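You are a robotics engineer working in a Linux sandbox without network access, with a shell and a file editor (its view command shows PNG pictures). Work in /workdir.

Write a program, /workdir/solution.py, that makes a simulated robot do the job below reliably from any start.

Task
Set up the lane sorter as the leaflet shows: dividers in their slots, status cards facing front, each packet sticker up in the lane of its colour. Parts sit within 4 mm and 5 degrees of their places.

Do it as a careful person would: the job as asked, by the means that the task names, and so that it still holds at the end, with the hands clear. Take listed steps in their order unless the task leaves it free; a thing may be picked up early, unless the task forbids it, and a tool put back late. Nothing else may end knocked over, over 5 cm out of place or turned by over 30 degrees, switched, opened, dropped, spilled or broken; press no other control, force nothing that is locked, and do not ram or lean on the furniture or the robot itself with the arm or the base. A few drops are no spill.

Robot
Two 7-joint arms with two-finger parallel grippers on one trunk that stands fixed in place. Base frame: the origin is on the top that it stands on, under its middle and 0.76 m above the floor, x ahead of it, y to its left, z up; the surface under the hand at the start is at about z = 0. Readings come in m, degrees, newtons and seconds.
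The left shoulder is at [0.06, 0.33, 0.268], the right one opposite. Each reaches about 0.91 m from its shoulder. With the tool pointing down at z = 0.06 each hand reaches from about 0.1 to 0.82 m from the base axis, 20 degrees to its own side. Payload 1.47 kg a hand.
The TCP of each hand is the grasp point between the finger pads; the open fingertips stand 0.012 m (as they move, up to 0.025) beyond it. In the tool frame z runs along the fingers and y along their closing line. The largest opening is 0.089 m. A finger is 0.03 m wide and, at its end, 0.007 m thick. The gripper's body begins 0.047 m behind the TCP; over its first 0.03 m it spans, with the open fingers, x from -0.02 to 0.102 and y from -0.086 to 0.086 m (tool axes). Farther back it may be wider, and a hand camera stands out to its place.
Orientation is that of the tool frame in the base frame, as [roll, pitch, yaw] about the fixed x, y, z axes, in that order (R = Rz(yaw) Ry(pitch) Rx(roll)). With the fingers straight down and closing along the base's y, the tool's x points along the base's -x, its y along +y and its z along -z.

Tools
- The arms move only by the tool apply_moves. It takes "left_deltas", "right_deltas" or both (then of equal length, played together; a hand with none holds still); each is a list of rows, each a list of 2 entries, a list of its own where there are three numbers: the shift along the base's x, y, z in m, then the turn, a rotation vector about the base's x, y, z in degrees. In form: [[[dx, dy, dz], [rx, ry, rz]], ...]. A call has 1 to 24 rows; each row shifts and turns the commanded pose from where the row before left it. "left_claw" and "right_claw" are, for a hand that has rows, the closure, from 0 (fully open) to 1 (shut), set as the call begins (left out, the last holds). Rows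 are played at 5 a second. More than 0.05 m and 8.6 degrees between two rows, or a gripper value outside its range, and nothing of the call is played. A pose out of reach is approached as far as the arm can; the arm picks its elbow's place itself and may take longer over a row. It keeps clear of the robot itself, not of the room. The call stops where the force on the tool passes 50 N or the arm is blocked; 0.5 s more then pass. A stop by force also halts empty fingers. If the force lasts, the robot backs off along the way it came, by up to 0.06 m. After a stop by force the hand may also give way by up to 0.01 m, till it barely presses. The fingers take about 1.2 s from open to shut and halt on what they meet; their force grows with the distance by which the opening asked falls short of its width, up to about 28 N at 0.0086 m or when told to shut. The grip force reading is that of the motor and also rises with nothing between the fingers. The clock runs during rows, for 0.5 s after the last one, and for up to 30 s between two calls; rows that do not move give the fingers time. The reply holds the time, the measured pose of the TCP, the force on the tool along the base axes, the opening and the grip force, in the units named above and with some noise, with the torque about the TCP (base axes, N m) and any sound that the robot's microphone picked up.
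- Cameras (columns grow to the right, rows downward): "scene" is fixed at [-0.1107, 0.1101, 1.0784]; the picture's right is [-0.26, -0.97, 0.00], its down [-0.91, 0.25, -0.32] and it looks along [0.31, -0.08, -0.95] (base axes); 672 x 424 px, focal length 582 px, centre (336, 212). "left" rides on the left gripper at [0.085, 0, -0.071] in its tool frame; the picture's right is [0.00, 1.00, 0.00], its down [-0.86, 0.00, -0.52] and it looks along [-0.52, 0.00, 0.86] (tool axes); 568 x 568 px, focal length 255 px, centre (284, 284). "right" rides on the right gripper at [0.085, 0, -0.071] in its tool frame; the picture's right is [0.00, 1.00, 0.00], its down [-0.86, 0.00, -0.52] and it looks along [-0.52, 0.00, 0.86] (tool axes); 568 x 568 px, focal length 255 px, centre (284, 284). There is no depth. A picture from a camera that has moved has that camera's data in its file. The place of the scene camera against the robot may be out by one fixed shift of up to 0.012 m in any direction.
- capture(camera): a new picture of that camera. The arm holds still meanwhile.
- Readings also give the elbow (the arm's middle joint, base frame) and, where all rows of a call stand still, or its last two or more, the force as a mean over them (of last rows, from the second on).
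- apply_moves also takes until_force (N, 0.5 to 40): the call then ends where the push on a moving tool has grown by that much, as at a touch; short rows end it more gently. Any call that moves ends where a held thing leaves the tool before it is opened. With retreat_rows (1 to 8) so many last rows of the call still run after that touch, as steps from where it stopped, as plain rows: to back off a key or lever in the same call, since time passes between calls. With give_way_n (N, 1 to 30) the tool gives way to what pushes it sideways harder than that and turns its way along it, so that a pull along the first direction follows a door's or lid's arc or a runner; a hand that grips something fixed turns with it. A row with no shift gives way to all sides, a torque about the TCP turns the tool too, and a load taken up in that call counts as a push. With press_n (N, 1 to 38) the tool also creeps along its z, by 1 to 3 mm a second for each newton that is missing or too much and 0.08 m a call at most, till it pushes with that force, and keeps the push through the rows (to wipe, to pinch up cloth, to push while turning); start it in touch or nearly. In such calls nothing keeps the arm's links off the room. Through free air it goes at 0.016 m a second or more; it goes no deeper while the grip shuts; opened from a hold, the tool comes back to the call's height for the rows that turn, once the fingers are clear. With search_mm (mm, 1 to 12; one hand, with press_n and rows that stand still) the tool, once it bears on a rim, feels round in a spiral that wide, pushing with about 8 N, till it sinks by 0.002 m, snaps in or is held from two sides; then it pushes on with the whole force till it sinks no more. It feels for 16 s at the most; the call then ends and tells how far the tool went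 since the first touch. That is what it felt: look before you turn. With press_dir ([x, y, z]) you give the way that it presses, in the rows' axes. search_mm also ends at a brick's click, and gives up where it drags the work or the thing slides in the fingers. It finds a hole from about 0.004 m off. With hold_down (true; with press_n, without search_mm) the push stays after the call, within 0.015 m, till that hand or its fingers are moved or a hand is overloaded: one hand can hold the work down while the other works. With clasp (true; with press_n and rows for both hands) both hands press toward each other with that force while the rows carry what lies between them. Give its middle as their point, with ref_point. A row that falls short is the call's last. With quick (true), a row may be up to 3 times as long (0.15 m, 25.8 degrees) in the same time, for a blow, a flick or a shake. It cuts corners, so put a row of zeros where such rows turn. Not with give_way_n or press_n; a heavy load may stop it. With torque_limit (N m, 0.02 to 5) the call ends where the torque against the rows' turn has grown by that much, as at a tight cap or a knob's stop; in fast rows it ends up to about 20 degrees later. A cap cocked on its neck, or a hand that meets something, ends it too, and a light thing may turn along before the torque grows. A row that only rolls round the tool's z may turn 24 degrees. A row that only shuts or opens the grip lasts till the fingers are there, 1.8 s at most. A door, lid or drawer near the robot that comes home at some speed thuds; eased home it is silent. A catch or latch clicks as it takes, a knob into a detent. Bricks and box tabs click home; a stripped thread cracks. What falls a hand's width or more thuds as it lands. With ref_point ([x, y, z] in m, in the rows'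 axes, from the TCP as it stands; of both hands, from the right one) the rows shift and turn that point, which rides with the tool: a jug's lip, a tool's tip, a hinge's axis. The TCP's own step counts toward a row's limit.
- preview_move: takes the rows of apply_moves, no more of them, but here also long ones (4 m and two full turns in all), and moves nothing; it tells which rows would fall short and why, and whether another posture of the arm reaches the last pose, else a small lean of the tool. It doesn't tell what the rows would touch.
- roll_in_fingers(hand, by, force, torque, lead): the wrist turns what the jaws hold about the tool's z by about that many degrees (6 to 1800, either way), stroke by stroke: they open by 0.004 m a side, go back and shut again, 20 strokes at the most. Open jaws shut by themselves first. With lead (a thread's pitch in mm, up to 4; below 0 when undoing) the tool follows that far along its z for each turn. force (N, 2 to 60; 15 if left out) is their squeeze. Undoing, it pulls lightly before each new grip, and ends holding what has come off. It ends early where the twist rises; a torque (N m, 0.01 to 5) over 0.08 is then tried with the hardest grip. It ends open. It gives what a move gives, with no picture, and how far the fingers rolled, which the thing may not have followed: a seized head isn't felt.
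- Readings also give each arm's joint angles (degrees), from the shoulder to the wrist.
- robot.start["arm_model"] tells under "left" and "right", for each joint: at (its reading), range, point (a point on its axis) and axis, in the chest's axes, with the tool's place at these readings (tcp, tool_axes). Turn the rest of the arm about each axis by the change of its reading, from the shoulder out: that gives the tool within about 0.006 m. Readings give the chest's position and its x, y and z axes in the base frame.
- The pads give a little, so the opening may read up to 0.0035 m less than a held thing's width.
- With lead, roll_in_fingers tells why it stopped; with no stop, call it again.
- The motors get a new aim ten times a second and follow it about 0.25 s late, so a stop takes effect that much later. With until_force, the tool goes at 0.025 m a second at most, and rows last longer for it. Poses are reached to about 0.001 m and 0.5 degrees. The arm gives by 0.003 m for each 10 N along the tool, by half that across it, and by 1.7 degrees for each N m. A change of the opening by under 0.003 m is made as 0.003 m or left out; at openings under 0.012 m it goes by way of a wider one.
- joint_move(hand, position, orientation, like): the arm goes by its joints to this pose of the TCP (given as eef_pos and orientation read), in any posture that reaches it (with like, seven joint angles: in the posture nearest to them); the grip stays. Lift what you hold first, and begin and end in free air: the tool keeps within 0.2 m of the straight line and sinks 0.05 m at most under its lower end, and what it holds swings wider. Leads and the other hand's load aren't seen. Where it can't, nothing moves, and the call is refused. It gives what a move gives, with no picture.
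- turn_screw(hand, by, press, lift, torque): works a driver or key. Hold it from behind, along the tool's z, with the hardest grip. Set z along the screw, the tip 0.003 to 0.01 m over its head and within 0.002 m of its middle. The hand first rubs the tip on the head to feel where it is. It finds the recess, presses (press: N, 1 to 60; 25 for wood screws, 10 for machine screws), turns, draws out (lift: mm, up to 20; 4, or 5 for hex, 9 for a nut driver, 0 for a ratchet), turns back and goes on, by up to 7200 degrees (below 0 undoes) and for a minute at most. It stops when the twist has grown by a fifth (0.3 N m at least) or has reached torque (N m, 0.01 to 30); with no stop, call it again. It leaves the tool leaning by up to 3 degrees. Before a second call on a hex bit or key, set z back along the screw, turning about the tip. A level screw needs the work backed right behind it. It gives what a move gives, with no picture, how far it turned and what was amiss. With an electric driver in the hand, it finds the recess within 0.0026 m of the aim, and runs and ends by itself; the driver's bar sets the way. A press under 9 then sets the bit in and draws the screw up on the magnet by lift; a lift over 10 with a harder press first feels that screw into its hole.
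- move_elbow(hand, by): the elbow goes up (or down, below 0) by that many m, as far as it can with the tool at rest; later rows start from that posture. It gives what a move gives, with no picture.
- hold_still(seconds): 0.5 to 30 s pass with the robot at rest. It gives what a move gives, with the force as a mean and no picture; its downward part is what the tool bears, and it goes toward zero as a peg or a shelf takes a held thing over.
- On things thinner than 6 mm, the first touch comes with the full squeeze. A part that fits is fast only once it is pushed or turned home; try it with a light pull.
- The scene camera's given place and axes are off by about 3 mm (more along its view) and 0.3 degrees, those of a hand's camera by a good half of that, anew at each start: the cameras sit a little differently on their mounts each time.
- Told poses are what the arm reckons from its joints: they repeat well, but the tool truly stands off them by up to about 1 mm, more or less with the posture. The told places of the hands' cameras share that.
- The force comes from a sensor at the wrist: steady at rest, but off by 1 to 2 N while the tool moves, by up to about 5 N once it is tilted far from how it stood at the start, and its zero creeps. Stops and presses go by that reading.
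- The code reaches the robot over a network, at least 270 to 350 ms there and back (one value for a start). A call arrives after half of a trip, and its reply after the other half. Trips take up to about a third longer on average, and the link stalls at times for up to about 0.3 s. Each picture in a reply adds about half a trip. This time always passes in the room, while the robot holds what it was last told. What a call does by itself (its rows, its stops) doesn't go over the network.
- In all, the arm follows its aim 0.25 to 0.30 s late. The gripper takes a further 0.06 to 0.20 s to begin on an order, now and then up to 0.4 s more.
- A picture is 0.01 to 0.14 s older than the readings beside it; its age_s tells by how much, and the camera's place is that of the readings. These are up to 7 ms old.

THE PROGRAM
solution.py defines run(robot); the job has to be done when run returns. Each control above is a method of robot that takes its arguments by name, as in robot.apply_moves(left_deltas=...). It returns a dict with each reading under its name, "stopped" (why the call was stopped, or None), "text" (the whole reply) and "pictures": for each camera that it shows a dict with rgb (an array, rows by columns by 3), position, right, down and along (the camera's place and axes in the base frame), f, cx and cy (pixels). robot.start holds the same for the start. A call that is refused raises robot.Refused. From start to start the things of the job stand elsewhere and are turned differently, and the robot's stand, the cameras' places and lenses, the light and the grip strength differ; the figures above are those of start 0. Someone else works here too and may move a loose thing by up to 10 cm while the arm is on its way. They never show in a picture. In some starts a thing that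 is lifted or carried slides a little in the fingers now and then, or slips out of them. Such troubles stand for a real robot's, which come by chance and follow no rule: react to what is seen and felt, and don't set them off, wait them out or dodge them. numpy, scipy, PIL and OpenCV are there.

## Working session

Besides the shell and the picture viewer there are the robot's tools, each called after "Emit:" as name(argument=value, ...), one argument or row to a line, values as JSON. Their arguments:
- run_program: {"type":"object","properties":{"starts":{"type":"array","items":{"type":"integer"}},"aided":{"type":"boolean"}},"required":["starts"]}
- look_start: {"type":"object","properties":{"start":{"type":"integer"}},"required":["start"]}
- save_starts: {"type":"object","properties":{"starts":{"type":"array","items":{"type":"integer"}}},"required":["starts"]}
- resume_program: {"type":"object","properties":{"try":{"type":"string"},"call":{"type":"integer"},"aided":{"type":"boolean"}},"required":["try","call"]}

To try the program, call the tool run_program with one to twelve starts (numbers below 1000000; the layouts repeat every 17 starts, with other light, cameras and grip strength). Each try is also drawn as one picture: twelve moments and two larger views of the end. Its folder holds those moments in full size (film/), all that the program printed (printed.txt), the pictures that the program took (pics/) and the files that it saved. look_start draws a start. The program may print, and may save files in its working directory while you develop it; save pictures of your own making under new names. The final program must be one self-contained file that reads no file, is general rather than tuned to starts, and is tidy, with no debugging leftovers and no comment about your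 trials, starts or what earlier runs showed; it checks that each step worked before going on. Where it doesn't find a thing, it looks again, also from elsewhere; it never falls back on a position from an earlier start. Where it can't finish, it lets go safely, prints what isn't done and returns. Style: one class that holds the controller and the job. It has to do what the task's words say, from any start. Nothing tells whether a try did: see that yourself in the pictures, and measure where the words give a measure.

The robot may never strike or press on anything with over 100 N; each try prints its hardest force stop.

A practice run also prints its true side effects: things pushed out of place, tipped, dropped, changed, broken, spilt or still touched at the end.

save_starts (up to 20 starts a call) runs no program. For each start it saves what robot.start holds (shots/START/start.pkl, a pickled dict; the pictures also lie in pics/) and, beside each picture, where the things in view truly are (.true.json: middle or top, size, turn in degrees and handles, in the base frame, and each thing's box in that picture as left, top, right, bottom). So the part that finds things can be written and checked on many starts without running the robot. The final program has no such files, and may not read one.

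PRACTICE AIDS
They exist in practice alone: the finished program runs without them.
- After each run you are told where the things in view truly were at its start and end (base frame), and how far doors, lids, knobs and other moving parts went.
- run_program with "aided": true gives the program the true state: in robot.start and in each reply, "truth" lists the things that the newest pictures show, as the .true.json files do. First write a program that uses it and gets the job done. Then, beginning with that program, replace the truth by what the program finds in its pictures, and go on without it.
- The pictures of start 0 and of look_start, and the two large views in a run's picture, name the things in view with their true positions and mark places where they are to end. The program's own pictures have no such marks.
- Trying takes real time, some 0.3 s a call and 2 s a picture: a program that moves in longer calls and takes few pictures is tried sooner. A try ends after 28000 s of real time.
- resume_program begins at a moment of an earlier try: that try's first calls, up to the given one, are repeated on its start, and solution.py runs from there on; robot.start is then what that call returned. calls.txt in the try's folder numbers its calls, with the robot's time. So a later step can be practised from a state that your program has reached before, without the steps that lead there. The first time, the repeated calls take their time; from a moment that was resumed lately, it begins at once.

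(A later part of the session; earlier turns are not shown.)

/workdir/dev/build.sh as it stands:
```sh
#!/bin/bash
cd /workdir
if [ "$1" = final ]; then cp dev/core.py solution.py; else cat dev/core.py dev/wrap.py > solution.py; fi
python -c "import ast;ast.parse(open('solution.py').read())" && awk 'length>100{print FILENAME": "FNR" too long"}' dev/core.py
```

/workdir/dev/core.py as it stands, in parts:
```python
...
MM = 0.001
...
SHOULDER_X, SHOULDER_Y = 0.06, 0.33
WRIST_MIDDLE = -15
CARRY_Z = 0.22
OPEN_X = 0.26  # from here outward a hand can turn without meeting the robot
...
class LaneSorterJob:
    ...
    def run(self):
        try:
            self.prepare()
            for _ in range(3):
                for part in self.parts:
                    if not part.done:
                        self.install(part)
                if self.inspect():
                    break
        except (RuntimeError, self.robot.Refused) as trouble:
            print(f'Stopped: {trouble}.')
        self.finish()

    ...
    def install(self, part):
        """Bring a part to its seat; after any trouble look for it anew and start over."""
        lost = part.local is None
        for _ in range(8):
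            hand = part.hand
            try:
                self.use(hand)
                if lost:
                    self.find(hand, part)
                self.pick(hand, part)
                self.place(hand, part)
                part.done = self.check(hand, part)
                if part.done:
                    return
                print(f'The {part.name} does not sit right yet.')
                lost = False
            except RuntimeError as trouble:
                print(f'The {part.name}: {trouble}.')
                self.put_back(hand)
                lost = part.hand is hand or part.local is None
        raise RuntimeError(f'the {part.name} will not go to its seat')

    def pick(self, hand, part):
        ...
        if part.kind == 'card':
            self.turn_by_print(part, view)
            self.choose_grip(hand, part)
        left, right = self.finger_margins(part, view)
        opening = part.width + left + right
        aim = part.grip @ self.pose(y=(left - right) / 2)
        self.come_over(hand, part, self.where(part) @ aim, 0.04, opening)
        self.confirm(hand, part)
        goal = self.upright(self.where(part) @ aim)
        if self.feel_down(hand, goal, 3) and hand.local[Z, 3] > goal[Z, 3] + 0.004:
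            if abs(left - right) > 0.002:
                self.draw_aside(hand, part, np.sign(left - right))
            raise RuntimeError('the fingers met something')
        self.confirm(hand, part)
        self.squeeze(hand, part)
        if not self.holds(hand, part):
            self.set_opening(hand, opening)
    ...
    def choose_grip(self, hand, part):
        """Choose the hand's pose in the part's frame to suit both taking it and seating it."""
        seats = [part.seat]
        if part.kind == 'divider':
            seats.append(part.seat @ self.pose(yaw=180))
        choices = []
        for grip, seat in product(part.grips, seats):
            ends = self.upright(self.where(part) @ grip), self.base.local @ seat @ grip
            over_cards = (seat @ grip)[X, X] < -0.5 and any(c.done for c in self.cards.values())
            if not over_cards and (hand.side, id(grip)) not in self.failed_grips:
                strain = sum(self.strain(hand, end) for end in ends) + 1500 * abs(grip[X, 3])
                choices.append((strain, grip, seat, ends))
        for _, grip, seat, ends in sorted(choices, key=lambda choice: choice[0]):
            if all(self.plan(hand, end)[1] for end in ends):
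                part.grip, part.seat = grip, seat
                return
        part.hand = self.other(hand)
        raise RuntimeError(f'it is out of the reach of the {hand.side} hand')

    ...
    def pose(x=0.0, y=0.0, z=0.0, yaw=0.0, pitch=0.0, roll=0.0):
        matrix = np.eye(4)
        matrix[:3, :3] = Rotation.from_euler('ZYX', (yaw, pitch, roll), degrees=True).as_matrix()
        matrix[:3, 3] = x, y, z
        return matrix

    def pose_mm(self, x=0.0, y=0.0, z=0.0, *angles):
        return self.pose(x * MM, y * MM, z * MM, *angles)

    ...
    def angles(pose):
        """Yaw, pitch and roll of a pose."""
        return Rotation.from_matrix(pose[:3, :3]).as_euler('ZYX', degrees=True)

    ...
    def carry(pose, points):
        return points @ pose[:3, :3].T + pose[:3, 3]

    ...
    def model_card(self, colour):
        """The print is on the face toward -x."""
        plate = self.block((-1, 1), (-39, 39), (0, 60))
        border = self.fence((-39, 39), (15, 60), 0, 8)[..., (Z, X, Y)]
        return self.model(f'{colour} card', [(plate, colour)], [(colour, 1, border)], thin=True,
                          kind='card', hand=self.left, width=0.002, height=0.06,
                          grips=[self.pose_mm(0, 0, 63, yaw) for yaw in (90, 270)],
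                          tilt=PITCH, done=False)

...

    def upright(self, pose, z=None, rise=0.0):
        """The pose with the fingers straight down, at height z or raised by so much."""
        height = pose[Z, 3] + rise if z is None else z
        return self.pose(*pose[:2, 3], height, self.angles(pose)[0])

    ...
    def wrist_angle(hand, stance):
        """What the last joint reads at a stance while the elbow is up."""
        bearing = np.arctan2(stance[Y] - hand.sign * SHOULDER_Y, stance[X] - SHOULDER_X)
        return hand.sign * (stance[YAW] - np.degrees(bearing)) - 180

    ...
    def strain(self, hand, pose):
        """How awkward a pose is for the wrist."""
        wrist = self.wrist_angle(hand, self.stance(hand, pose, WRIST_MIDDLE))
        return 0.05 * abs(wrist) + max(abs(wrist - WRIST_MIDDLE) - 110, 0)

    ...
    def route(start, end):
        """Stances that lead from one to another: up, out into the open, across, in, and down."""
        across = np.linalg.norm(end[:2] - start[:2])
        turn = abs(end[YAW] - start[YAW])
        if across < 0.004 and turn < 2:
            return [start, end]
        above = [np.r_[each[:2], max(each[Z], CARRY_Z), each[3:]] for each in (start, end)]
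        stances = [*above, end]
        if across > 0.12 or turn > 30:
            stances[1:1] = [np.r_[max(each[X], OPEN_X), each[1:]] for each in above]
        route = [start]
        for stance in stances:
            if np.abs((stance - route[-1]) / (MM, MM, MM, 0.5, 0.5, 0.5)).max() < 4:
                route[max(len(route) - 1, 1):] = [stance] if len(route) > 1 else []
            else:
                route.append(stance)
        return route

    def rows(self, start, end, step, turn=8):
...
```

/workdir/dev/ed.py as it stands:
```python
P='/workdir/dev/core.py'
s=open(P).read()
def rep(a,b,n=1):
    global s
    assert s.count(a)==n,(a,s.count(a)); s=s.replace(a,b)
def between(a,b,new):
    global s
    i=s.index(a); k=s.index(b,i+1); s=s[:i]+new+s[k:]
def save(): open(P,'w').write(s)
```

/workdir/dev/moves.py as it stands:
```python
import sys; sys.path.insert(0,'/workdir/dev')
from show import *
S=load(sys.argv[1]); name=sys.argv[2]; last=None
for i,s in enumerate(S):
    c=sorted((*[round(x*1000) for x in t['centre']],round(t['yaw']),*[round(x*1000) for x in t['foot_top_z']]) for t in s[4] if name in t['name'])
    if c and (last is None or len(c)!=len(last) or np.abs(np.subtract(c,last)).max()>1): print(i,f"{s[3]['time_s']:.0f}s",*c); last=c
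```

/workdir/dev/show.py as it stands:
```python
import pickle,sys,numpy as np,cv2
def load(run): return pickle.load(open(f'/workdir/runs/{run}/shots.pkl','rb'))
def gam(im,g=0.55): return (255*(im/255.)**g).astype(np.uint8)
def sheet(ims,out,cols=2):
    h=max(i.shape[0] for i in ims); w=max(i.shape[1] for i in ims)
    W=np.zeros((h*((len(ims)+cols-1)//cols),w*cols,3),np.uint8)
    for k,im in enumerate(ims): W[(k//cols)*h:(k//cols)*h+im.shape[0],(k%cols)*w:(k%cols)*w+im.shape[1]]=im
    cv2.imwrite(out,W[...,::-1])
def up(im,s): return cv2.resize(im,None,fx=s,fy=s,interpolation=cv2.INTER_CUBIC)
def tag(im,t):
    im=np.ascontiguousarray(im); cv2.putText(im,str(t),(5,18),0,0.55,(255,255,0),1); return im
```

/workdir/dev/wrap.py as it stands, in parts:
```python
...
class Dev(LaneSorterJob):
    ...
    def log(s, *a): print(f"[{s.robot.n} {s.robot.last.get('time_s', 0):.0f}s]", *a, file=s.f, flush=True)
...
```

Emit:
run_program(
  starts=[60,18,21,28,29,31],
  aided=true,
)

```text
start 60: the program ran to its end; ended at 630 s after 453 calls; force stops 0; side effects: none; picture: runs/014_start60/film.png
truly, at the start (base frame, m): lane sorter base middle [0.271, 0.013, 0.053], turned 124.0 degrees; short lane divider middle [0.34, 0.455, 0.042], turned -90.0 degrees; short lane divider middle [0.34, 0.41, 0.042], turned -90.0 degrees; short lane divider middle [0.34, 0.365, 0.042], turned -90.0 degrees; yellow status card middle [0.315, 0.292, 0.039], turned -90.0 degrees; blue status card middle [0.415, 0.292, 0.039], turned -90.0 degrees; green status card middle [0.265, 0.292, 0.039], turned -90.0 degrees; red status card middle [0.365, 0.292, 0.039], turned -90.0 degrees; yellow-stickered packet middle [0.463, -0.357, 0.024], turned -90.0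 degrees; blue-stickered packet middle [0.307, -0.271, 0.02], turned -90.0 degrees; green-stickered packet middle [0.307, -0.357, 0.022], turned -90.0 degrees; red-stickered packet middle [0.463, -0.271, 0.027], turned -90.0 degrees; left end divider middle [0.495, 0.544, 0.045], turned -91.0 degrees; divider rack middle [0.34, 0.36, 0.014], turned -90.0 degrees; status card middle [0.652, 0.429, 0.033], turned -91.0 degrees; lane sorter leaflet middle [0.581, 0.035, 0.133], turned -87.0 degrees
truly, at the end (base frame, m): lane sorter base middle [0.271, 0.013, 0.053], turned 124.0 degrees; short lane divider middle [0.325, -0.065, 0.047], turned -57.0 degrees; short lane divider middle [0.271, 0.013, 0.047], turned -56.0 degrees; short lane divider middle [0.219, 0.093, 0.047], turned -56.0 degrees; yellow status card middle [0.279, -0.152, 0.105], turned 124.0 degrees; blue status card middle [0.227, -0.073, 0.105], turned 124.0 degrees; green status card middle [0.175, 0.007, 0.105], turned 124.0 degrees; red status card middle [0.123, 0.085, 0.105], turned 124.0 degrees; yellow-stickered packet middle [0.352, -0.104, 0.034], turned 124.0 degrees; blue-stickered packet middle [0.299, -0.025, 0.03], turned 124.0 degrees; green-stickered packet middle [0.246, 0.055, 0.032], turned 124.0 degrees; red-stickered packet middle [0.196, 0.133, 0.037], turned 124.0 degrees; status card middle [0.238, -0.535, 0.033], turned -90.0 degrees; in-progress sign stand middle [0.299, -0.535, 0.026], turned -90.0 degrees; status card middle [0.438, -0.535, 0.033], turned -90.0 degrees; tall carton middle [0.367, 0.795, 0.143], turned -97.0 degrees
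Lanes from left to right: yellow, blue, green, red
The lane sorter is set up.

start 18: the program ran to its end; ended at 382 s after 302 calls; force stops 0; side effects: none; picture: runs/014_start18/film.png
truly, at the start (base frame, m): lane sorter base middle [0.241, -0.033, 0.053], turned -101.0 degrees; short lane divider middle [0.257, 0.411, 0.042], turned -89.0 degrees; short lane divider middle [0.257, 0.366, 0.042], turned -89.0 degrees; short lane divider middle [0.258, 0.321, 0.042], turned -89.0 degrees; yellow status card middle [0.234, 0.248, 0.039], turned -89.0 degrees; blue status card middle [0.334, 0.249, 0.039], turned -89.0 degrees; green status card middle [0.184, 0.248, 0.039], turned -89.0 degrees; red status card middle [0.284, 0.249, 0.039], turned -89.0 degrees; yellow-stickered packet middle [0.403, -0.431, 0.024], turned -91.0 degrees; blue-stickered packet middle [0.25, -0.342, 0.02], turned -91.0 degrees; green-stickered packet middle [0.248, -0.428, 0.022], turned -91.0 degrees; red-stickered packet middle [0.406, -0.346, 0.027], turned -91.0 degrees; lane sorter leaflet middle [0.513, -0.041, 0.133], turned -93.0 degrees; divider rack middle [0.258, 0.316, 0.014], turned -89.0 degrees; status card middle [0.602, 0.379, 0.033], turned -91.0 degrees; left end divider middle [0.445, 0.494, 0.045], turned -91.0 degrees
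truly, at the end (base frame, m): lane sorter base middle [0.241, -0.033, 0.053], turned -101.0 degrees; short lane divider middle [0.259, 0.06, 0.047], turned -101.0 degrees; short lane divider middle [0.24, -0.033, 0.047], turned -101.0 degrees; short lane divider middle [0.222, -0.126, 0.047], turned -101.0 degrees; yellow status card middle [0.352, 0.091, 0.105], turned -101.0 degrees; blue status card middle [0.333, -0.002, 0.105], turned -101.0 degrees; green status card middle [0.182, 0.243, 0.039], turned -88.0 degrees; red status card middle [0.282, 0.246, 0.039], turned -88.0 degrees; yellow-stickered packet middle [0.403, -0.431, 0.024], turned -91.0 degrees; blue-stickered packet middle [0.25, -0.342, 0.02], turned -91.0 degrees; green-stickered packet middle [0.248, -0.428, 0.022], turned -91.0 degrees; red-stickered packet middle [0.406, -0.346, 0.027], turned -91.0 degrees; big yellow-taped carton middle [0.553, 0.747, 0.387], turned -102.0 degrees; tall carton middle [0.318, 0.746, 0.143], turned -97.0 degrees; status card middle [0.388, -0.585, 0.033], turned -90.0 degrees; status card middle [0.188, -0.585, 0.033], turned -90.0 degrees
Lanes from left to right: yellow, blue, green, red
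The divider 2: it slipped out of the fingers.
The divider 3: it slipped out of the fingers.
The green card: it is out of the reach of the left hand.
The green card: it is out of the reach of the right hand.
The green card: it is out of the reach of the left hand.
The green card: it is out of the reach of the right hand.
The green card: it is out of the reach of the left hand.
The green card: it is out of the reach of the right hand.
The green card: it is out of the reach of the left hand.
The green card: it is out of the reach of the right hand.
Stopped: the green card will not go to its seat.
Not done: green card, red card, red packet, yellow packet, green packet, blue packet

start 21: the program ran to its end; ended at 879 s after 649 calls; force stops 0; side effects: none; picture: runs/014_start21/film.png
truly, at the start (base frame, m): lane sorter base middle [0.259, -0.1, 0.053], turned -81.0 degrees; short lane divider middle [0.381, 0.358, 0.042], turned -91.0 degrees; short lane divider middle [0.38, 0.313, 0.042], turned -91.0 degrees; short lane divider middle [0.38, 0.268, 0.042], turned -91.0 degrees; yellow status card middle [0.353, 0.196, 0.039], turned -91.0 degrees; blue status card middle [0.453, 0.194, 0.039], turned -91.0 degrees; green status card middle [0.303, 0.196, 0.039], turned -91.0 degrees; red status card middle [0.403, 0.195, 0.039], turned -91.0 degrees; yellow-stickered packet middle [0.484, -0.472, 0.024], turned -90.0 degrees; blue-stickered packet middle [0.329, -0.385, 0.02], turned -90.0 degrees; green-stickered packet middle [0.328, -0.471, 0.022], turned -90.0 degrees; red-stickered packet middle [0.485, -0.386, 0.027], turned -90.0 degrees; lane sorter leaflet middle [0.571, -0.093, 0.133], turned -92.0 degrees; divider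 rack middle [0.38, 0.263, 0.014], turned -91.0 degrees; packet tray middle [0.407, -0.428, 0.007], turned -90.0 degrees; left end divider middle [0.495, 0.444, 0.045], turned -91.0 degrees
truly, at the end (base frame, m): lane sorter base middle [0.259, -0.1, 0.053], turned -81.0 degrees; short lane divider middle [0.241, 0.041, 0.043], turned -113.0 degrees; short lane divider middle [0.261, -0.091, 0.04], turned 9.0 degrees; short lane divider middle [0.272, -0.194, 0.047], turned -81.0 degrees; yellow status card middle [0.353, 0.196, 0.039], turned -91.0 degrees; blue status card middle [0.453, 0.194, 0.039], turned -91.0 degrees; green status card middle [0.303, 0.197, 0.039], turned -91.0 degrees; red status card middle [0.403, 0.195, 0.039], turned -91.0 degrees; yellow-stickered packet middle [0.484, -0.472, 0.024], turned -90.0 degrees; blue-stickered packet middle [0.329, -0.385, 0.02], turned -90.0 degrees; green-stickered packet middle [0.328, -0.471, 0.022], turned -90.0 degrees; red-stickered packet middle [0.485, -0.386, 0.027], turned -90.0 degrees; tall carton middle [0.367, 0.695, 0.143], turned -97.0 degrees; status card middle [0.238, -0.635, 0.033], turned -90.0 degrees; status card middle [0.438, -0.635, 0.033], turned -90.0 degrees; in-progress sign stand middle [0.299, -0.635, 0.026], turned -90.0 degrees
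to rest in its seat; lifting it again.
The divider 2 did not come to rest in its seat; lifting it again.
The divider 2 did not come to rest in its seat; lifting it again.
The divider 2 did not come to rest in its seat; lifting it again.
The divider 2 did not come to rest in its seat; lifting it again.
The divider 2: it does not go in.
The divider 2 did not come to rest in its seat; lifting it again.
The divider 2 did not come to rest in its seat; lifting it again.
The divider 2 did not come to rest in its seat; lifting it again.
The divider 2 did not come to rest in its seat; lifting it again.
The divider 2 did not come to rest in its seat; lifting it again.
The divider 2 did not come to rest in its seat; lifting it again.
The divider 2 did not come to rest in its seat; lifting it again.
The divider 2: it does not go in.
The divider 2 did not come to rest in its seat; lifting it again.
The divider 2 did not come to rest in its seat; lifting it again.
The divider 2 did not come to rest in its seat; lifting it again.
The divider 2 did not come to rest in its seat; lifting it again.
The divider 2 did not come to rest in its seat; lifting it again.
The divider 2 did not come to rest in its seat; lifting it again.
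The divider 2 did not come to rest in its seat; lifting it again.
The divider 2: it does not go in.
The divider 2 did not come to rest in its seat; lifting it again.
The divider 2 did not come to rest in its seat; lifting it again.
The divider 2 did not come to rest in its seat; lifting it again.
The divider 2 did not come to rest in its seat; lifting it again.
The divider 2 did not come to rest in its seat; lifting it again.
The divider 2 did not come to rest in its seat; lifting it again.
The divider 2 did not come to rest in its seat; lifting it again.
The divider 2: it does not go in.
The divider 2 did not come to rest in its seat; lifting it again.
The divider 2 did not come to rest in its seat; lifting it again.
The divider 2 did not come to rest in its seat; lifting it again.
The divider 2 did not come to rest in its seat; lifting it again.
The divider 2 did not come to rest in its seat; lifting it again.
The divider 2 did not come to rest in its seat; lifting it again.
The divider 2 did not come to rest in its seat; lifting it again.
The divider 2: it does not go in.
Stopped: the divider 2 will not go to its seat.
Not done: divider 2, divider 3, yellow card, blue card, green card, red card, red packet, yellow packet, green packet, blue packet

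start 28: the program ran to its end; ended at 621 s after 476 calls; force stops 0; side effects: none; picture: runs/014_start28/film.png
truly, at the start (base frame, m): lane sorter base middle [0.232, -0.04, 0.053], turned -63.0 degrees; short lane divider middle [0.29, 0.405, 0.042], turned -90.0 degrees; short lane divider middle [0.29, 0.36, 0.042], turned -90.0 degrees; short lane divider middle [0.29, 0.315, 0.042], turned -90.0 degrees; yellow status card middle [0.265, 0.242, 0.039], turned -90.0 degrees; blue status card middle [0.365, 0.242, 0.039], turned -90.0 degrees; green status card middle [0.215, 0.242, 0.039], turned -90.0 degrees; red status card middle [0.315, 0.242, 0.039], turned -90.0 degrees; yellow-stickered packet middle [0.39, -0.432, 0.024], turned -94.0 degrees; blue-stickered packet middle [0.241, -0.335, 0.02], turned -94.0 degrees; green-stickered packet middle [0.235, -0.42, 0.022], turned -94.0 degrees; red-stickered packet middle [0.397, -0.346, 0.027], turned -94.0 degrees; lane sorter leaflet middle [0.531, -0.023, 0.133], turned -88.0 degrees; divider rack middle [0.29, 0.31, 0.014], turned -90.0 degrees; status card middle [0.602, 0.378, 0.033], turned -91.0 degrees; left end divider middle [0.445, 0.494, 0.045], turned -91.0 degrees
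truly, at the end (base frame, m): lane sorter base middle [0.232, -0.04, 0.053], turned -63.0 degrees; short lane divider middle [0.189, 0.045, 0.047], turned 117.0 degrees; short lane divider middle [0.232, -0.04, 0.047], turned 117.0 degrees; short lane divider middle [0.275, -0.124, 0.047], turned 117.0 degrees; yellow status card middle [0.242, 0.126, 0.105], turned -63.0 degrees; blue status card middle [0.285, 0.042, 0.105], turned -63.0 degrees; green status card middle [0.328, -0.044, 0.105], turned -63.0 degrees; red status card middle [0.372, -0.128, 0.105], turned -63.0 degrees; yellow-stickered packet middle [0.167, 0.088, 0.034], turned -63.0 degrees; blue-stickered packet middle [0.21, 0.003, 0.03], turned -63.0 degrees; green-stickered packet middle [0.254, -0.082, 0.032], turned -63.0 degrees; red-stickered packet middle [0.296, -0.167, 0.037], turned -63.0 degrees; tall carton middle [0.317, 0.745, 0.143], turned -97.0 degrees; status card middle [0.388, -0.585, 0.033], turned -90.0 degrees; status card middle [0.188, -0.585, 0.033], turned -90.0 degrees; left end divider middle [0.445, 0.494, 0.045], turned -91.0 degrees
Lanes from left to right: yellow, blue, green, red
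The blue packet: the arm cannot reach down.
The lane sorter is set up.

start 29: the program ran to its end; ended at 499 s after 377 calls; force stops 0; side effects: none; picture: runs/014_start29/film.png
truly, at the start (base frame, m): lane sorter base middle [0.276, -0.091, 0.053], turned -98.0 degrees; short lane divider middle [0.34, 0.355, 0.042], turned -90.0 degrees; short lane divider middle [0.34, 0.31, 0.042], turned -90.0 degrees; short lane divider middle [0.34, 0.265, 0.042], turned -90.0 degrees; yellow status card middle [0.315, 0.192, 0.039], turned -90.0 degrees; blue status card middle [0.415, 0.192, 0.039], turned -90.0 degrees; green status card middle [0.265, 0.192, 0.039], turned -90.0 degrees; red status card middle [0.365, 0.192, 0.039], turned -90.0 degrees; yellow-stickered packet middle [0.41, -0.483, 0.024], turned -97.0 degrees; blue-stickered packet middle [0.266, -0.378, 0.02], turned -97.0 degrees; green-stickered packet middle [0.255, -0.463, 0.022], turned -97.0 degrees; red-stickered packet middle [0.421, -0.398, 0.027], turned -97.0 degrees; lane sorter leaflet middle [0.58, -0.069, 0.133], turned -92.0 degrees; packet tray middle [0.338, -0.43, 0.007], turned -97.0 degrees; divider rack middle [0.34, 0.26, 0.014], turned -90.0 degrees
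truly, at the end (base frame, m): lane sorter base middle [0.276, -0.091, 0.053], turned -98.0 degrees; short lane divider middle [0.288, 0.003, 0.047], turned -98.0 degrees; short lane divider middle [0.275, -0.091, 0.047], turned -98.0 degrees; short lane divider middle [0.261, -0.185, 0.047], turned -98.0 degrees; yellow status card middle [0.38, 0.037, 0.105], turned -99.0 degrees; blue status card middle [0.366, -0.057, 0.105], turned -98.0 degrees; green status card middle [0.353, -0.15, 0.105], turned -99.0 degrees; red status card middle [0.339, -0.245, 0.105], turned -99.0 degrees; yellow-stickered packet middle [0.41, -0.483, 0.024], turned -98.0 degrees; blue-stickered packet middle [0.266, -0.378, 0.02], turned -97.0 degrees; green-stickered packet middle [0.255, -0.463, 0.022], turned -97.0 degrees; red-stickered packet middle [0.257, -0.232, 0.037], turned -98.0 degrees; tall carton middle [0.367, 0.695, 0.143], turned -97.0 degrees; big yellow-taped carton middle [0.602, 0.697, 0.387], turned -102.0 degrees; status card middle [0.238, -0.635, 0.033], turned -90.0 degrees; packet tray middle [0.338, -0.43, 0.007], turned -97.0 degrees
Lanes from left to right: yellow, blue, green, red
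The divider 2: it slipped out of the fingers.
Stopped: the rows must be a list of 1 to 24 entries.
Not done: yellow packet, green packet, blue packet

start 31: the program ran to its end; ended at 688 s after 495 calls; force stops 0; side effects: none; picture: runs/014_start31/film.png
truly, at the start (base frame, m): lane sorter base middle [0.26, -0.043, 0.053], turned 104.0 degrees; short lane divider middle [0.29, 0.405, 0.042], turned -90.0 degrees; short lane divider middle [0.29, 0.36, 0.042], turned -90.0 degrees; short lane divider middle [0.29, 0.315, 0.042], turned -90.0 degrees; yellow status card middle [0.265, 0.242, 0.039], turned -90.0 degrees; blue status card middle [0.365, 0.242, 0.039], turned -90.0 degrees; green status card middle [0.215, 0.242, 0.039], turned -90.0 degrees; red status card middle [0.315, 0.242, 0.039], turned -90.0 degrees; yellow-stickered packet middle [0.458, -0.431, 0.024], turned -89.0 degrees; blue-stickered packet middle [0.301, -0.347, 0.02], turned -89.0 degrees; green-stickered packet middle [0.302, -0.433, 0.022], turned -89.0 degrees; red-stickered packet middle [0.457, -0.345, 0.027], turned -89.0 degrees; lane sorter leaflet middle [0.529, -0.006, 0.133], turned -94.0 degrees; divider rack middle [0.29, 0.31, 0.014], turned -90.0 degrees; status card middle [0.602, 0.378, 0.033], turned -91.0 degrees; left end divider middle [0.445, 0.494, 0.045], turned -91.0 degrees
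truly, at the end (base frame, m): lane sorter base middle [0.26, -0.043, 0.053], turned 104.0 degrees; short lane divider middle [0.284, -0.135, 0.047], turned -76.0 degrees; short lane divider middle [0.261, -0.043, 0.047], turned -76.0 degrees; short lane divider middle [0.238, 0.049, 0.047], turned -76.0 degrees; yellow status card middle [0.215, -0.201, 0.105], turned 104.0 degrees; blue status card middle [0.191, -0.11, 0.105], turned 104.0 degrees; green status card middle [0.167, -0.018, 0.105], turned 104.0 degrees; red status card middle [0.144, 0.073, 0.105], turned 104.0 degrees; yellow-stickered packet middle [0.295, -0.181, 0.034], turned 104.0 degrees; blue-stickered packet middle [0.274, -0.088, 0.03], turned 104.0 degrees; green-stickered packet middle [0.25, 0.003, 0.032], turned 104.0 degrees; red-stickered packet middle [0.226, 0.096, 0.037], turned 104.0 degrees; tall carton middle [0.316, 0.749, 0.143], turned -98.0 degrees; status card middle [0.388, -0.585, 0.033], turned -90.0 degrees; status card middle [0.188, -0.585, 0.033], turned -90.0 degrees; left end divider middle [0.445, 0.494, 0.045], turned -91.0 degrees
Lanes from left to right: yellow, blue, green, red
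The yellow card did not come to rest in its seat; lifting it again.
The blue card: it slipped out of the fingers.
The lane sorter is set up.
```

```bash
cd /workdir; cat > dev/l2.sh <<'E'
#!/bin/bash
# l2.sh run pattern before after width : compact log around first match
grep -m${6:-1} -B${3:-0} -A${4:-0} -- "$2" /workdir/runs/$1/log.txt | sed 's/  */ /g; s/ -\?0\. -\?0\.\]/]/; s/stopped in row/STOP/; s/ F \[[^]]*\]//; s/ ez [0-9.]* \[[^]]*\]//; s/; another posture of the arm reaches the last pose/ ALT/; s/ hand would fall short//; s/(1 is at the shoulder)//' | cut -c1-${5:-150}
E
chmod +x dev/l2.sh; dev/l2.sh 014_start18 "install green card" 0 14 260; echo; dev/l2.sh 014_start21 "install divider 1" 0 0; grep -n "^\[.*\] *[>!<] \(install\|pick\|place\|check\|put_back\)" runs/014_start21/log.txt | head -24 | cut -c1-90
```

```text
[279 370s] > install green card
[279 370s] > pick left green card
[280 370s] PREVIEW left: row 3 (row 3: joint 2, 4 at its end ; short by 0.01 m and 0.0 degrees ALT)
[281 370s] PREVIEW left: row 5 (row 5: joint 2, 4, 7 at its end ; short by 0.013 m and 0.0 degrees ALT)
[281 370s] ! pick it is out of the reach of the left hand
[281 370s] > put_back left
[283 375s] go l [300. 500. 400. 170.] off [0.1 0.5 0.7] gap 20.1 q [ -2 -36 -21 118 -12 97 -30] 
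[283 375s] > pick right green card
[284 375s] PREVIEW right: row 2, 3 (row 2: the arm would meet the other arm; short by 0.012 m and 0.0 degrees ALT)
[285 375s] PREVIEW right: row 4, 5 (row 4: the arm would meet the other arm; short by 0.013 m and 0.0 degrees ALT)
[286 375s] PREVIEW right: row 3, 4 (row 3: the arm would meet the other arm; short by 0.012 m and 0.0 degrees ALT)
[286 375s] ! pick it is out of the reach of the right hand
[286 375s] > put_back right
[286 375s] > pick left green card
[287 375s] PREVIEW left: row 3 (row 3: joint 2, 4 at its end ; short by 0.011 m and 0.0 degrees ALT)

[37 60s] > install divider 1
38:[37 60s] > install divider 1
59:[45 76s]   > pick left divider 1
69:[61 94s]   > place left divider 1
78:[73 113s]   > check left divider 1
85:[78 117s]     < check True
86:[78 117s] > install divider 2
87:[78 117s]   > pick left divider 2
97:[94 137s]     ! pick it slipped out of the fingers
98:[94 137s]   > put_back left
120:[103 153s]   > pick left divider 2
130:[119 171s]   > place left divider 2
133:[122 176s]     ! place it slipped out of the fingers
134:[122 176s]   > put_back left
155:[130 190s]   > pick left divider 2
165:[146 208s]   > place left divider 2
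202:[203 279s]     ! place it does not go in
203:[203 279s]   > put_back left
230:[218 309s]   > pick left divider 2
240:[234 327s]   > place left divider 2
277:[291 399s]     ! place it does not go in
278:[291 399s]   > put_back left
305:[306 427s]   > pick left divider 2
315:[322 445s]   > place left divider 2
352:[379 518s]     ! place it does not go in
```

View /workdir/runs/014_start21/film.png

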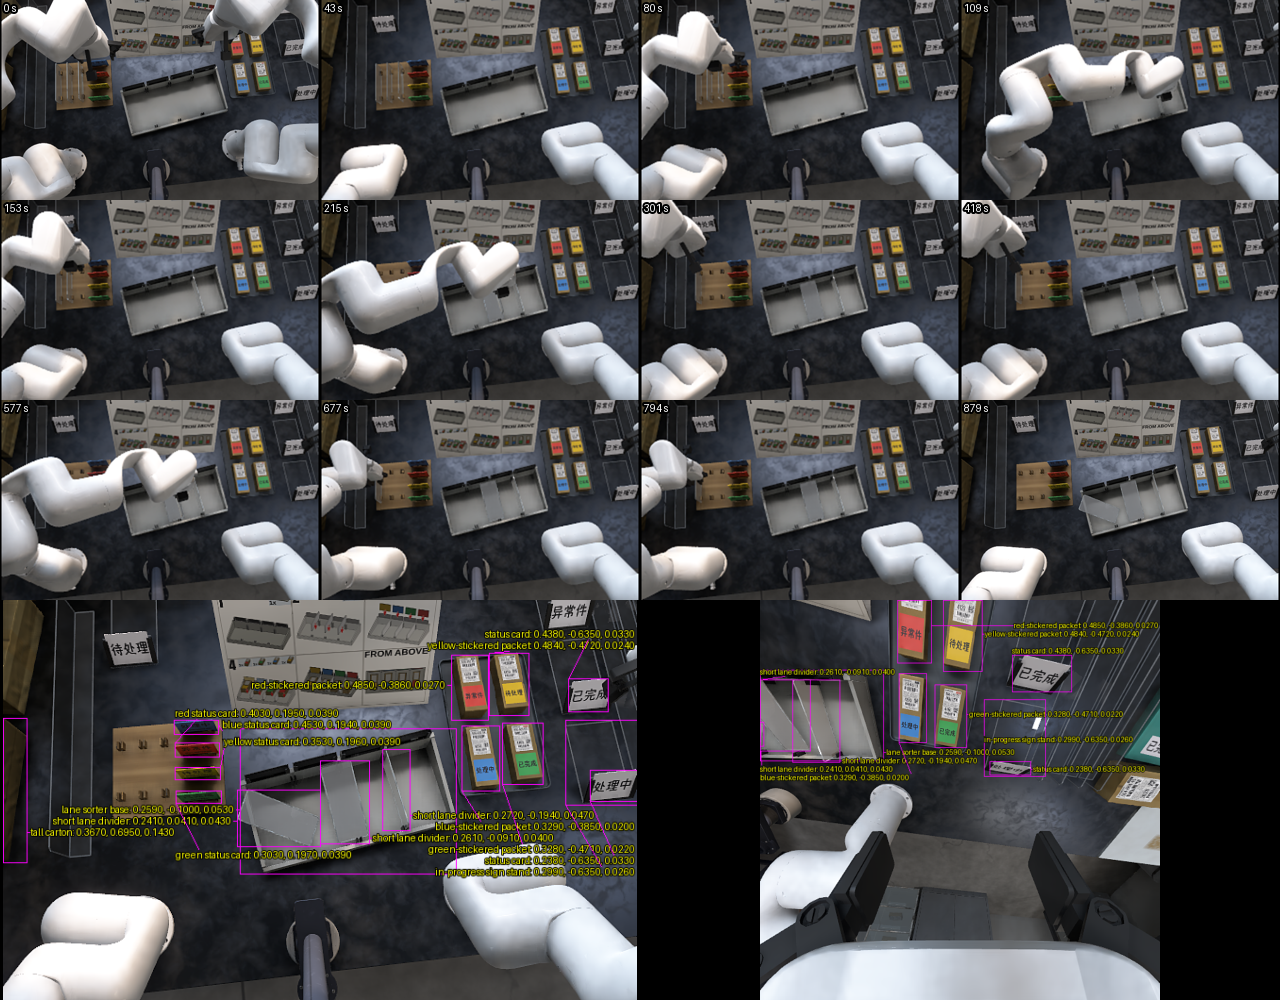

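```bash
cd /workdir; for r in 014_start18 014_start21 014_start29 014_start31; do echo == $r; dev/l2.sh $r "! p[a-z_]* it slipped" 3 0 140 9 | grep -v "> p" | sed 's/ q \[[^]]*\]//; s/the held t.*//' ; done
```

```text
== 014_start18
[94 135s] fit #18 divider 2 0.91 d [ 0. -1.3 0. 0. 0. -0.9] err [ 0.6 -1.2 -0.5] 0.6
[95 137s] go l [257. 365. 75. 182.] off [ 0. 0.1 -0.1] gap 3.3 
[96 139s] go l [257. 365. 110. 181.] off [-0.1 -0.1 0.3] gap 0.0 STOP 3 (left hand): 
[96 139s] ! pick it slipped out of the fingers
--
[157 219s] fit #29 divider 3 1.00 d [-0. -0.4 -0. 0.1 0. -0.1] err [ 0.4 -1.2 -0.5] 0.8
[158 221s] go l [257. 409. 75. 182.] off [ 0. 0.4 -0.1] gap 3.3 
[159 222s] go l [257. 410. 110. 182.] off [ 0.4 -0.9 0.5] gap 0.0 
[159 222s] ! pick it slipped out of the fingers
== 014_start21
[92 133s] fit #18 divider 2 0.96 d [-0. 0.8 0. 0. 0. 0.3] err [ 0.4 1.3 -0.5] -0.1
[93 136s] go l [380. 314. 75. 179.] off [-0.1 -0.1 -0.2] gap 2.6 
[94 137s] go l [380. 314. 110. 179.] off [ 0.1 -0.2 0.4] gap 0.0 STOP 3 (left hand): 
[94 137s] ! pick it slipped out of the fingers
--
[121 172s] go l [381. 314. 220. 179.] off [ 0.2 0.7 -0.3] gap 2.6 
[122 176s] go l [259. -99. 220. 189.] off [ 0. -0.5 -0.8] gap 0.0 STOP 11 (left hand): 
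[122 176s] ! place it slipped out of the fingers
== 014_start29
[92 131s] fit #18 divider 2 0.96 d [ 0. 0.2 0. -0.1 0. 0.1] err [ 0.8 1.6 -0.5] -0.5
[93 133s] go l [342. 311. 75. 180.] off [0. 0.1 0. ] gap 3.3 
[94 135s] go l [342. 311. 110. 180.] off [-0.2 -0.1 0.2] gap 0.0 STOP 3 (left hand): 
[94 135s] ! pick it slipped out of the fingers
== 014_start31
[208 285s] fit #37 blue card 0.75 d [ 0.1 0. 0. 0.7 -0.6 -0. ] err [-0.7 -1.4 0. ] 0.1
[209 287s] go l [365. 240. 72. 269.] off [-0.2 0. -0.1] gap 2.1 
[210 289s] go l [365. 240. 107. 269.] off [-0.1 -0.1 0.4] gap 0.0 STOP 3 (left hand): 
[210 289s] ! pick it slipped out of the fingers
```

```bash
cd /workdir; grep -n "gap 0.0" runs/014_start21/log.txt | cut -c1-60 | head -12; tail -22 runs/014_start21/log.txt | sed 's/  */ /g; s/ q \[[^]]*\] ez [0-9.]* \[[^]]*\]//' | cut -c1-170 | head -12; python dev/moves.py 014_start21 'short lane divider' | head -5; python - <<'E'
import sys; sys.path.insert(0,'/workdir/dev')
from show import *
S=load('014_start21')
for i in (24,25,26,27,28,29,30,len(S)-1):
    print(i,[(t['centre'],t['yaw'],t['foot_top_z'],t.get('size')) for t in S[i][4] if t['name']=='short lane divider'])
print([t for t in S[28][4] if t['name']=='short lane divider'][0])
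E
```

```text
96:[94 137s]      go l [380. 314. 110. 179.   0.   0.] off [
100:[96 139s]      go l [380. 314. 220. 179.   0.  -0.] off 
101:[97 144s]      go l [379. 264. 340.  20.   0.   0.] off 
109:[101 152s]    go l [379. 224. 220. 180.   0.   0.] off [
121:[107 156s]      go l [380. 254. 220. 179.   0.   0.] off
132:[122 176s]      go l [259. -99. 220. 189.   0.   0.] off
136:[124 181s]      go l [379. 264. 340.  20.   0.   0.] off
144:[128 189s]    go l [379. 224. 220. 180.   0.   0.] off [
156:[134 194s]      go l [380. 299. 220. 179.   0.   0.] off
580:[646 875s]      go l [387. 359. 220. 178.   0.   0.] off
584:[648 879s]    go l [300. 500. 400. 170.   0.   0.] off [
[626 848s] go l [258. -98. 175. 189. 0. 0.] off [1.3 0.3 0.8] gap 2.6 F [-0.8 -0.4 -0.2] 
[627 851s] go l [258. -98. 74. 189. 0. 0.] off [-0.1 0.4 53.9] gap 2.6 F [-1.1 -0.3 0.3] stopped in row 12 (left hand): the force on the tool changed by as muc 
[629 853s] go l [258. -99. 220. 189. 0. 0.] off [0.3 0.1 0.3] gap 2.6 F [-0.7 -0.3 -0.4] 
[631 854s] fit #94 sorter base 0.99 d [ 0.3 0.1 0. -0. 0. 0. ] err [ 0.6 1.3 -0.5] -0.4
[633 856s] go l [255. -99. 220. 189. 0. 0.] off [-0.8 -1. -0.1] gap 2.6 F [-0.9 -0.5 -0.3] 
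[634 858s] go l [255. -99. 175. 189. 0. 0.] off [ 0.8 0.6 -0.1] gap 2.6 F [-0.6 -0.4 -0.5] 
[635 861s] go l [255. -99. 74. 189. 0. 0.] off [ 0.7 1. 53.5] gap 2.6 F [-0.8 -0.6 -0.5] stopped in row 12 (left hand): the force on the tool changed by as muc 
[637 863s] go l [258. -99. 220. 189. 0. 0.] off [-0.3 0.3 0.7] gap 2.6 F [-1. -0.3 -0.1] 
[639 864s] fit #95 sorter base 0.99 d [-0.1 -0.1 0. -0. 0. 0. ] err [ 0.4 1.1 -0.5] -0.4
[641 867s] go l [261. -99. 220. 189. 0. 0.] off [-0.7 -0.2 -0.1] gap 2.6 F [-0.7 -0.6 -0.5] 
[642 868s] go l [261. -99. 175. 189. 0. 0.] off [-0.1 -0. -0.6] gap 2.6 F [-0.5 -0.2 -0.5] 
[643 871s] go l [261. -99. 74. 189. 0. 0.] off [-0.7 -0.3 64.2] gap 2.6 F [-1.7 -0.2 0.3] stopped in row 9 (left hand): the force on the tool changed by as much 
0 10s (380, 268, 42, -91, 9, 74) (380, 313, 42, -91, 9, 74) (381, 358, 42, -91, 9, 74)
13 101s (272, -194, 187, -81, 154, 220) (380, 313, 42, -91, 9, 74) (381, 358, 42, -91, 9, 74)
14 111s (272, -194, 47, -81, 14, 79) (380, 313, 42, -91, 9, 74) (381, 358, 42, -91, 9, 74)
24 182s (261, -90, 40, 9, 14, 66) (272, -194, 47, -81, 14, 79) (381, 358, 42, -91, 9, 74)
29 215s (258, -99, 187, -82, 154, 220) (261, -90, 40, 9, 14, 66) (272, -194, 47, -81, 14, 79)
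24 [([0.381, 0.358, 0.042], -91.0, [0.009, 0.074], [0.003, 0.158, 0.065]), ([0.261, -0.09, 0.04], 9.0, [0.014, 0.066], [0.003, 0.158, 0.065]), ([0.272, -0.194, 0.047], -81.0, [0.014, 0.079], [0.003, 0.158, 0.065])]
25 [([0.381, 0.358, 0.042], -91.0, [0.009, 0.074], [0.003, 0.158, 0.065]), ([0.261, -0.09, 0.04], 9.0, [0.014, 0.066], [0.003, 0.158, 0.065]), ([0.272, -0.194, 0.047], -81.0, [0.014, 0.079], [0.003, 0.158, 0.065])]
26 [([0.381, 0.358, 0.042], -91.0, [0.009, 0.074], [0.003, 0.158, 0.065]), ([0.261, -0.09, 0.04], 9.0, [0.014, 0.066], [0.003, 0.158, 0.065]), ([0.272, -0.194, 0.047], -81.0, [0.014, 0.079], [0.003, 0.158, 0.065])]
27 [([0.381, 0.358, 0.042], -91.0, [0.009, 0.074], [0.003, 0.158, 0.065]), ([0.261, -0.09, 0.04], 9.0, [0.014, 0.066], [0.003, 0.158, 0.065]), ([0.272, -0.194, 0.047], -81.0, [0.014, 0.079], [0.003, 0.158, 0.065])]
28 [([0.381, 0.358, 0.042], -91.0, [0.009, 0.074], [0.003, 0.158, 0.065]), ([0.261, -0.09, 0.04], 9.0, [0.014, 0.066], [0.003, 0.158, 0.065]), ([0.272, -0.194, 0.047], -81.0, [0.014, 0.079], [0.003, 0.158, 0.065])]
29 [([0.258, -0.099, 0.187], -82.0, [0.154, 0.22], [0.003, 0.158, 0.065]), ([0.261, -0.09, 0.04], 9.0, [0.014, 0.066], [0.003, 0.158, 0.065]), ([0.272, -0.194, 0.047], -81.0, [0.014, 0.079], [0.003, 0.158, 0.065])]
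30 [([0.257, -0.099, 0.187], -82.0, [0.154, 0.22], [0.003, 0.158, 0.065]), ([0.261, -0.09, 0.04], 9.0, [0.014, 0.065], [0.003, 0.158, 0.065]), ([0.272, -0.194, 0.047], -81.0, [0.014, 0.079], [0.003, 0.158, 0.065])]
95 [([0.257, -0.099, 0.187], -82.0, [0.154, 0.22], [0.003, 0.158, 0.065]), ([0.261, -0.091, 0.04], 9.0, [0.014, 0.066], [0.003, 0.158, 0.065]), ([0.272, -0.194, 0.047], -81.0, [0.014, 0.079], [0.003, 0.158, 0.065])]
{'name': 'short lane divider', 'centre': [0.381, 0.358, 0.042], 'size': [0.003, 0.158, 0.065], 'yaw': -91.0, 'tilt': 0, 'foot_top_z': [0.009, 0.074]}
```

```bash
cd /workdir; dev/l2.sh 014_start28 "cannot reach down" 9 0 170; dev/l2.sh 014_start28 "cannot reach down" 0 45 170 | grep -v "fit #" | grep -A8 "> pick"; python - <<'E'
import json,glob
for s in range(17):
    for f in glob.glob(f'/workdir/shots/{s}/pics/*scene*.true.json'):
        T=json.load(open(f)); T=T if isinstance(T,list) else T.get('things',T)
        g=lambda n:[(round(t['centre'][0]*1000),round(t['centre'][1]*1000),round(t['yaw'])) for t in T if t['name']==n]
        print(s,g('lane sorter base'),g('divider rack'),g('green-stickered packet'),g('blue-stickered packet'))
E
```

```text
[400 532s] > pick right blue packet
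[404 534s] go r [260. -82. 220. 26.] off [-0.4 0.2 0. ] gap 88.7 q [ 84 -34 -29 145 -17 66 -140] 
[405 537s] go r [ 260. -335. 220. -5.] off [ 0. -0.8 0. ] gap 88.7 q [ 48 -75 -34 159 -32 92 -139] 
[406 538s] go r [ 242. -335. 220. -5.] off [1. 0.6 0.1] gap 88.7 q [ 47 -78 -31 161 -30 95 -138] 
[408 539s] fit #69 blue packet 0.94 d [-0.7 0.2 -0.3 -0.1 0. 0. ] err [-0. 0.5 -0.8] -0.6
[410 541s] go r [ 241. -335. 220. -5.] off [ 0.4 -0.1 0.2] gap 73.4 q [ 47 -78 -31 161 -30 95 -138] 
[411 544s] go r [ 241. -335. 85. -5.] off [-0.8 0.4 -0.7] gap 73.4 q [ 26 -67 -43 181 -43 66 -149] 
[413 545s] fit #70 blue packet 0.95 d [-0.6 -0.3 0.4 0.1 0. 0. ] err [-0.6 0.2 -0.4] -0.5
[414 547s] go r [ 240. -335. 46. -5.] off [-0.2 0.2 36.3] gap 73.4 q [ 27 -67 -45 181 -45 66 -148] 
[414 547s] ! pick the arm cannot reach down
[422 556s] > pick right blue packet
[423 556s] PREVIEW right: row 2 (row 2: the arm would meet the robot's body; short by 0.034 m and 0.0 degrees; no clear posture reaches the last pose from here; it does w
[424 556s] PREVIEW right: row 6 (row 6: the arm would meet the robot's body; short by 0.053 m and 0.0 degrees; no clear posture reaches the last pose from here; it does w
[428 561s] go r [ 261. -336. 220. -5.] off [-0.4 0.7 0.3] gap 88.7 q [ 38 -69 -29 160 -26 87 -146] 
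[432 564s] go r [ 261. -336. 220. -5.] off [ 0.3 -0.4 0.2] gap 73.4 q [ 38 -68 -29 160 -27 87 -147] 
[433 566s] go r [ 261. -336. 85. -5.] off [ 0.3 0. -0.7] gap 73.4 q [ 32 -58 -47 177 -45 60 -146] 
[436 571s] go r [ 260. -336. 46. -5.] off [ 0.6 -0. 0.3] gap 73.4 q [ 32 -46 -54 179 -53 47 -144] 
[439 575s] go r [ 261. -336. 46. -4.] off [ 0. -0.1 0.2] gap 49.0 q [ 32 -46 -54 179 -53 47 -145] 
[440 576s] go r [ 261. -336. 81. -4.] off [-0.8 0.1 -0.1] gap 49.0 q [ 31 -58 -47 177 -46 59 -147] 
0 [(199, -21, -92)] [(300, 316, -90)] [(249, -438, -83)] [(238, -353, -83)]
1 [(241, -33, -101)] [(258, 316, -89)] [(247, -428, -91)] [(249, -342, -91)]
2 [(278, -149, -83)] [(272, 213, -91)] [(301, -530, -87)] [(297, -444, -87)]
3 [(314, 71, -85)] [(340, 410, -90)] [(308, -321, -97)] [(318, -235, -97)]
4 [(259, -100, -81)] [(380, 263, -91)] [(328, -471, -90)] [(329, -385, -90)]
5 [(359, 14, -98)] [(340, 360, -90)] [(309, -354, -90)] [(309, -268, -90)]
6 [(209, -49, -85)] [(290, 310, -90)] [(252, -435, -88)] [(249, -349, -88)]
7 [(364, -39, -95)] [(340, 310, -90)] [(274, -442, -81)] [(261, -357, -81)]
8 [(265, 18, -136)] [(340, 368, -90)] [(255, -385, -89)] [(254, -299, -89)]
9 [(271, 13, 123)] [(340, 360, -90)] [(307, -357, -90)] [(307, -271, -90)]
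11 [(232, -40, -63)] [(290, 310, -90)] [(235, -420, -94)] [(241, -335, -94)]
12 [(276, -91, -98)] [(340, 260, -90)] [(255, -463, -97)] [(266, -378, -97)]
13 [(199, 10, 99)] [(340, 360, -90)] [(286, -384, -91)] [(287, -298, -91)]
14 [(260, -43, 104)] [(290, 310, -90)] [(302, -433, -89)] [(301, -347, -89)]
15 [(224, 56, -109)] [(323, 409, -89)] [(235, -327, -95)] [(242, -242, -95)]
16 [(223, 13, -67)] [(340, 360, -90)] [(309, -380, -92)] [(313, -294, -92)]
```

```bash
cd /workdir/dev; cat > /tmp/e3.py <<'E'
import sys; sys.path.insert(0,'/workdir/dev')
import ed
from ed import *
rep('''        route = [start]
        for stance in stances:
            if np.abs((stance - route[-1]) / (MM, MM, MM, 0.5, 0.5, 0.5)).max() < 4:
                route[max(len(route) - 1, 1):] = [stance] if len(route) > 1 else []
            else:
                route.append(stance)
        return route
''','''        route = [start]
        for stance in stances:
            if all((np.abs(stance - other) > (0.004, 0.004, 0.004, 2, 2, 2)).any()
                   for other in (route[-1], end)):
                route.append(stance)
        return [*route, end]
''')
rep('''        stances = [*above, end]
        if across > 0.12 or turn > 30:
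            stances[1:1] = [np.r_[max(each[X], OPEN_X), each[1:]] for each in above]
''','''        if across > 0.12 or turn > 30:
            stances[1:1] = [np.r_[max(each[X], OPEN_X), each[1:]] for each in stances]
''')
rep("        above = [np.r_[each[:2], max(each[Z], CARRY_Z), each[3:]] for each in (start, end)]","        stances = [np.r_[each[:2], max(each[Z], CARRY_Z), each[3:]] for each in (start, end)]")
rep('''        """The pose with the fingers straight down, at height z or raised by so much."""
        height = pose[Z, 3] + rise if z is None else z
        return self.pose(*pose[:2, 3], height, self.angles(pose)[0])''','''        """The hand's pose with the jaws level, at height z or raised by so much."""
        height = pose[Z, 3] + rise if z is None else z
        return self.pose(*pose[:2, 3], height, *self.angles(pose)[:2])''')
rep('''        """How awkward a pose is for the wrist."""
        wrist = self.wrist_angle(hand, self.stance(hand, pose, WRIST_MIDDLE))
        return 0.05 * abs(wrist) + max(abs(wrist - WRIST_MIDDLE) - 110, 0)''','''        """How awkward a pose is: with the wrist wound up, or drawn in close to the shoulder."""
        wrist = self.wrist_angle(hand, self.stance(hand, pose, WRIST_MIDDLE))
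        x, y, _ = self.carry(pose, np.array([0, 0, 0.25]))
        cramped = max(0.195 - np.hypot(x - SHOULDER_X, y - hand.sign * SHOULDER_Y), 0)
        return 0.05 * abs(wrist) + max(abs(wrist - WRIST_MIDDLE) - 110, 0) + 3000 * cramped''')
rep('''                strain = sum(self.strain(hand, end) for end in ends) + 1500 * abs(grip[X, 3])
''','''                oddness = 1500 * abs(grip[X, 3]) + 4 * abs(self.angles(grip)[1])
                strain = oddness + sum(self.strain(hand, end) for end in ends)
''')
rep("grips=[self.pose_mm(0, 0, 63, yaw) for yaw in (90, 270)],","grips=[self.pose_mm(0, 0, 63, yaw, pitch)\n                                 for yaw in (90, 270) for pitch in (0, 15, -15)],")
rep("            except RuntimeError as trouble:\n                print(f'The {part.name}: {trouble}.')","            except (RuntimeError, self.robot.Refused) as trouble:\n                print(f'The {part.name}: {trouble}.')")
ed.s=ed.s.replace('self.upright(','self.level(').replace('def upright(','def level(')
save()
E
python /tmp/e3.py; ./build.sh; grep -n "self.level(" core.py | wc -l
```

```text
8
```

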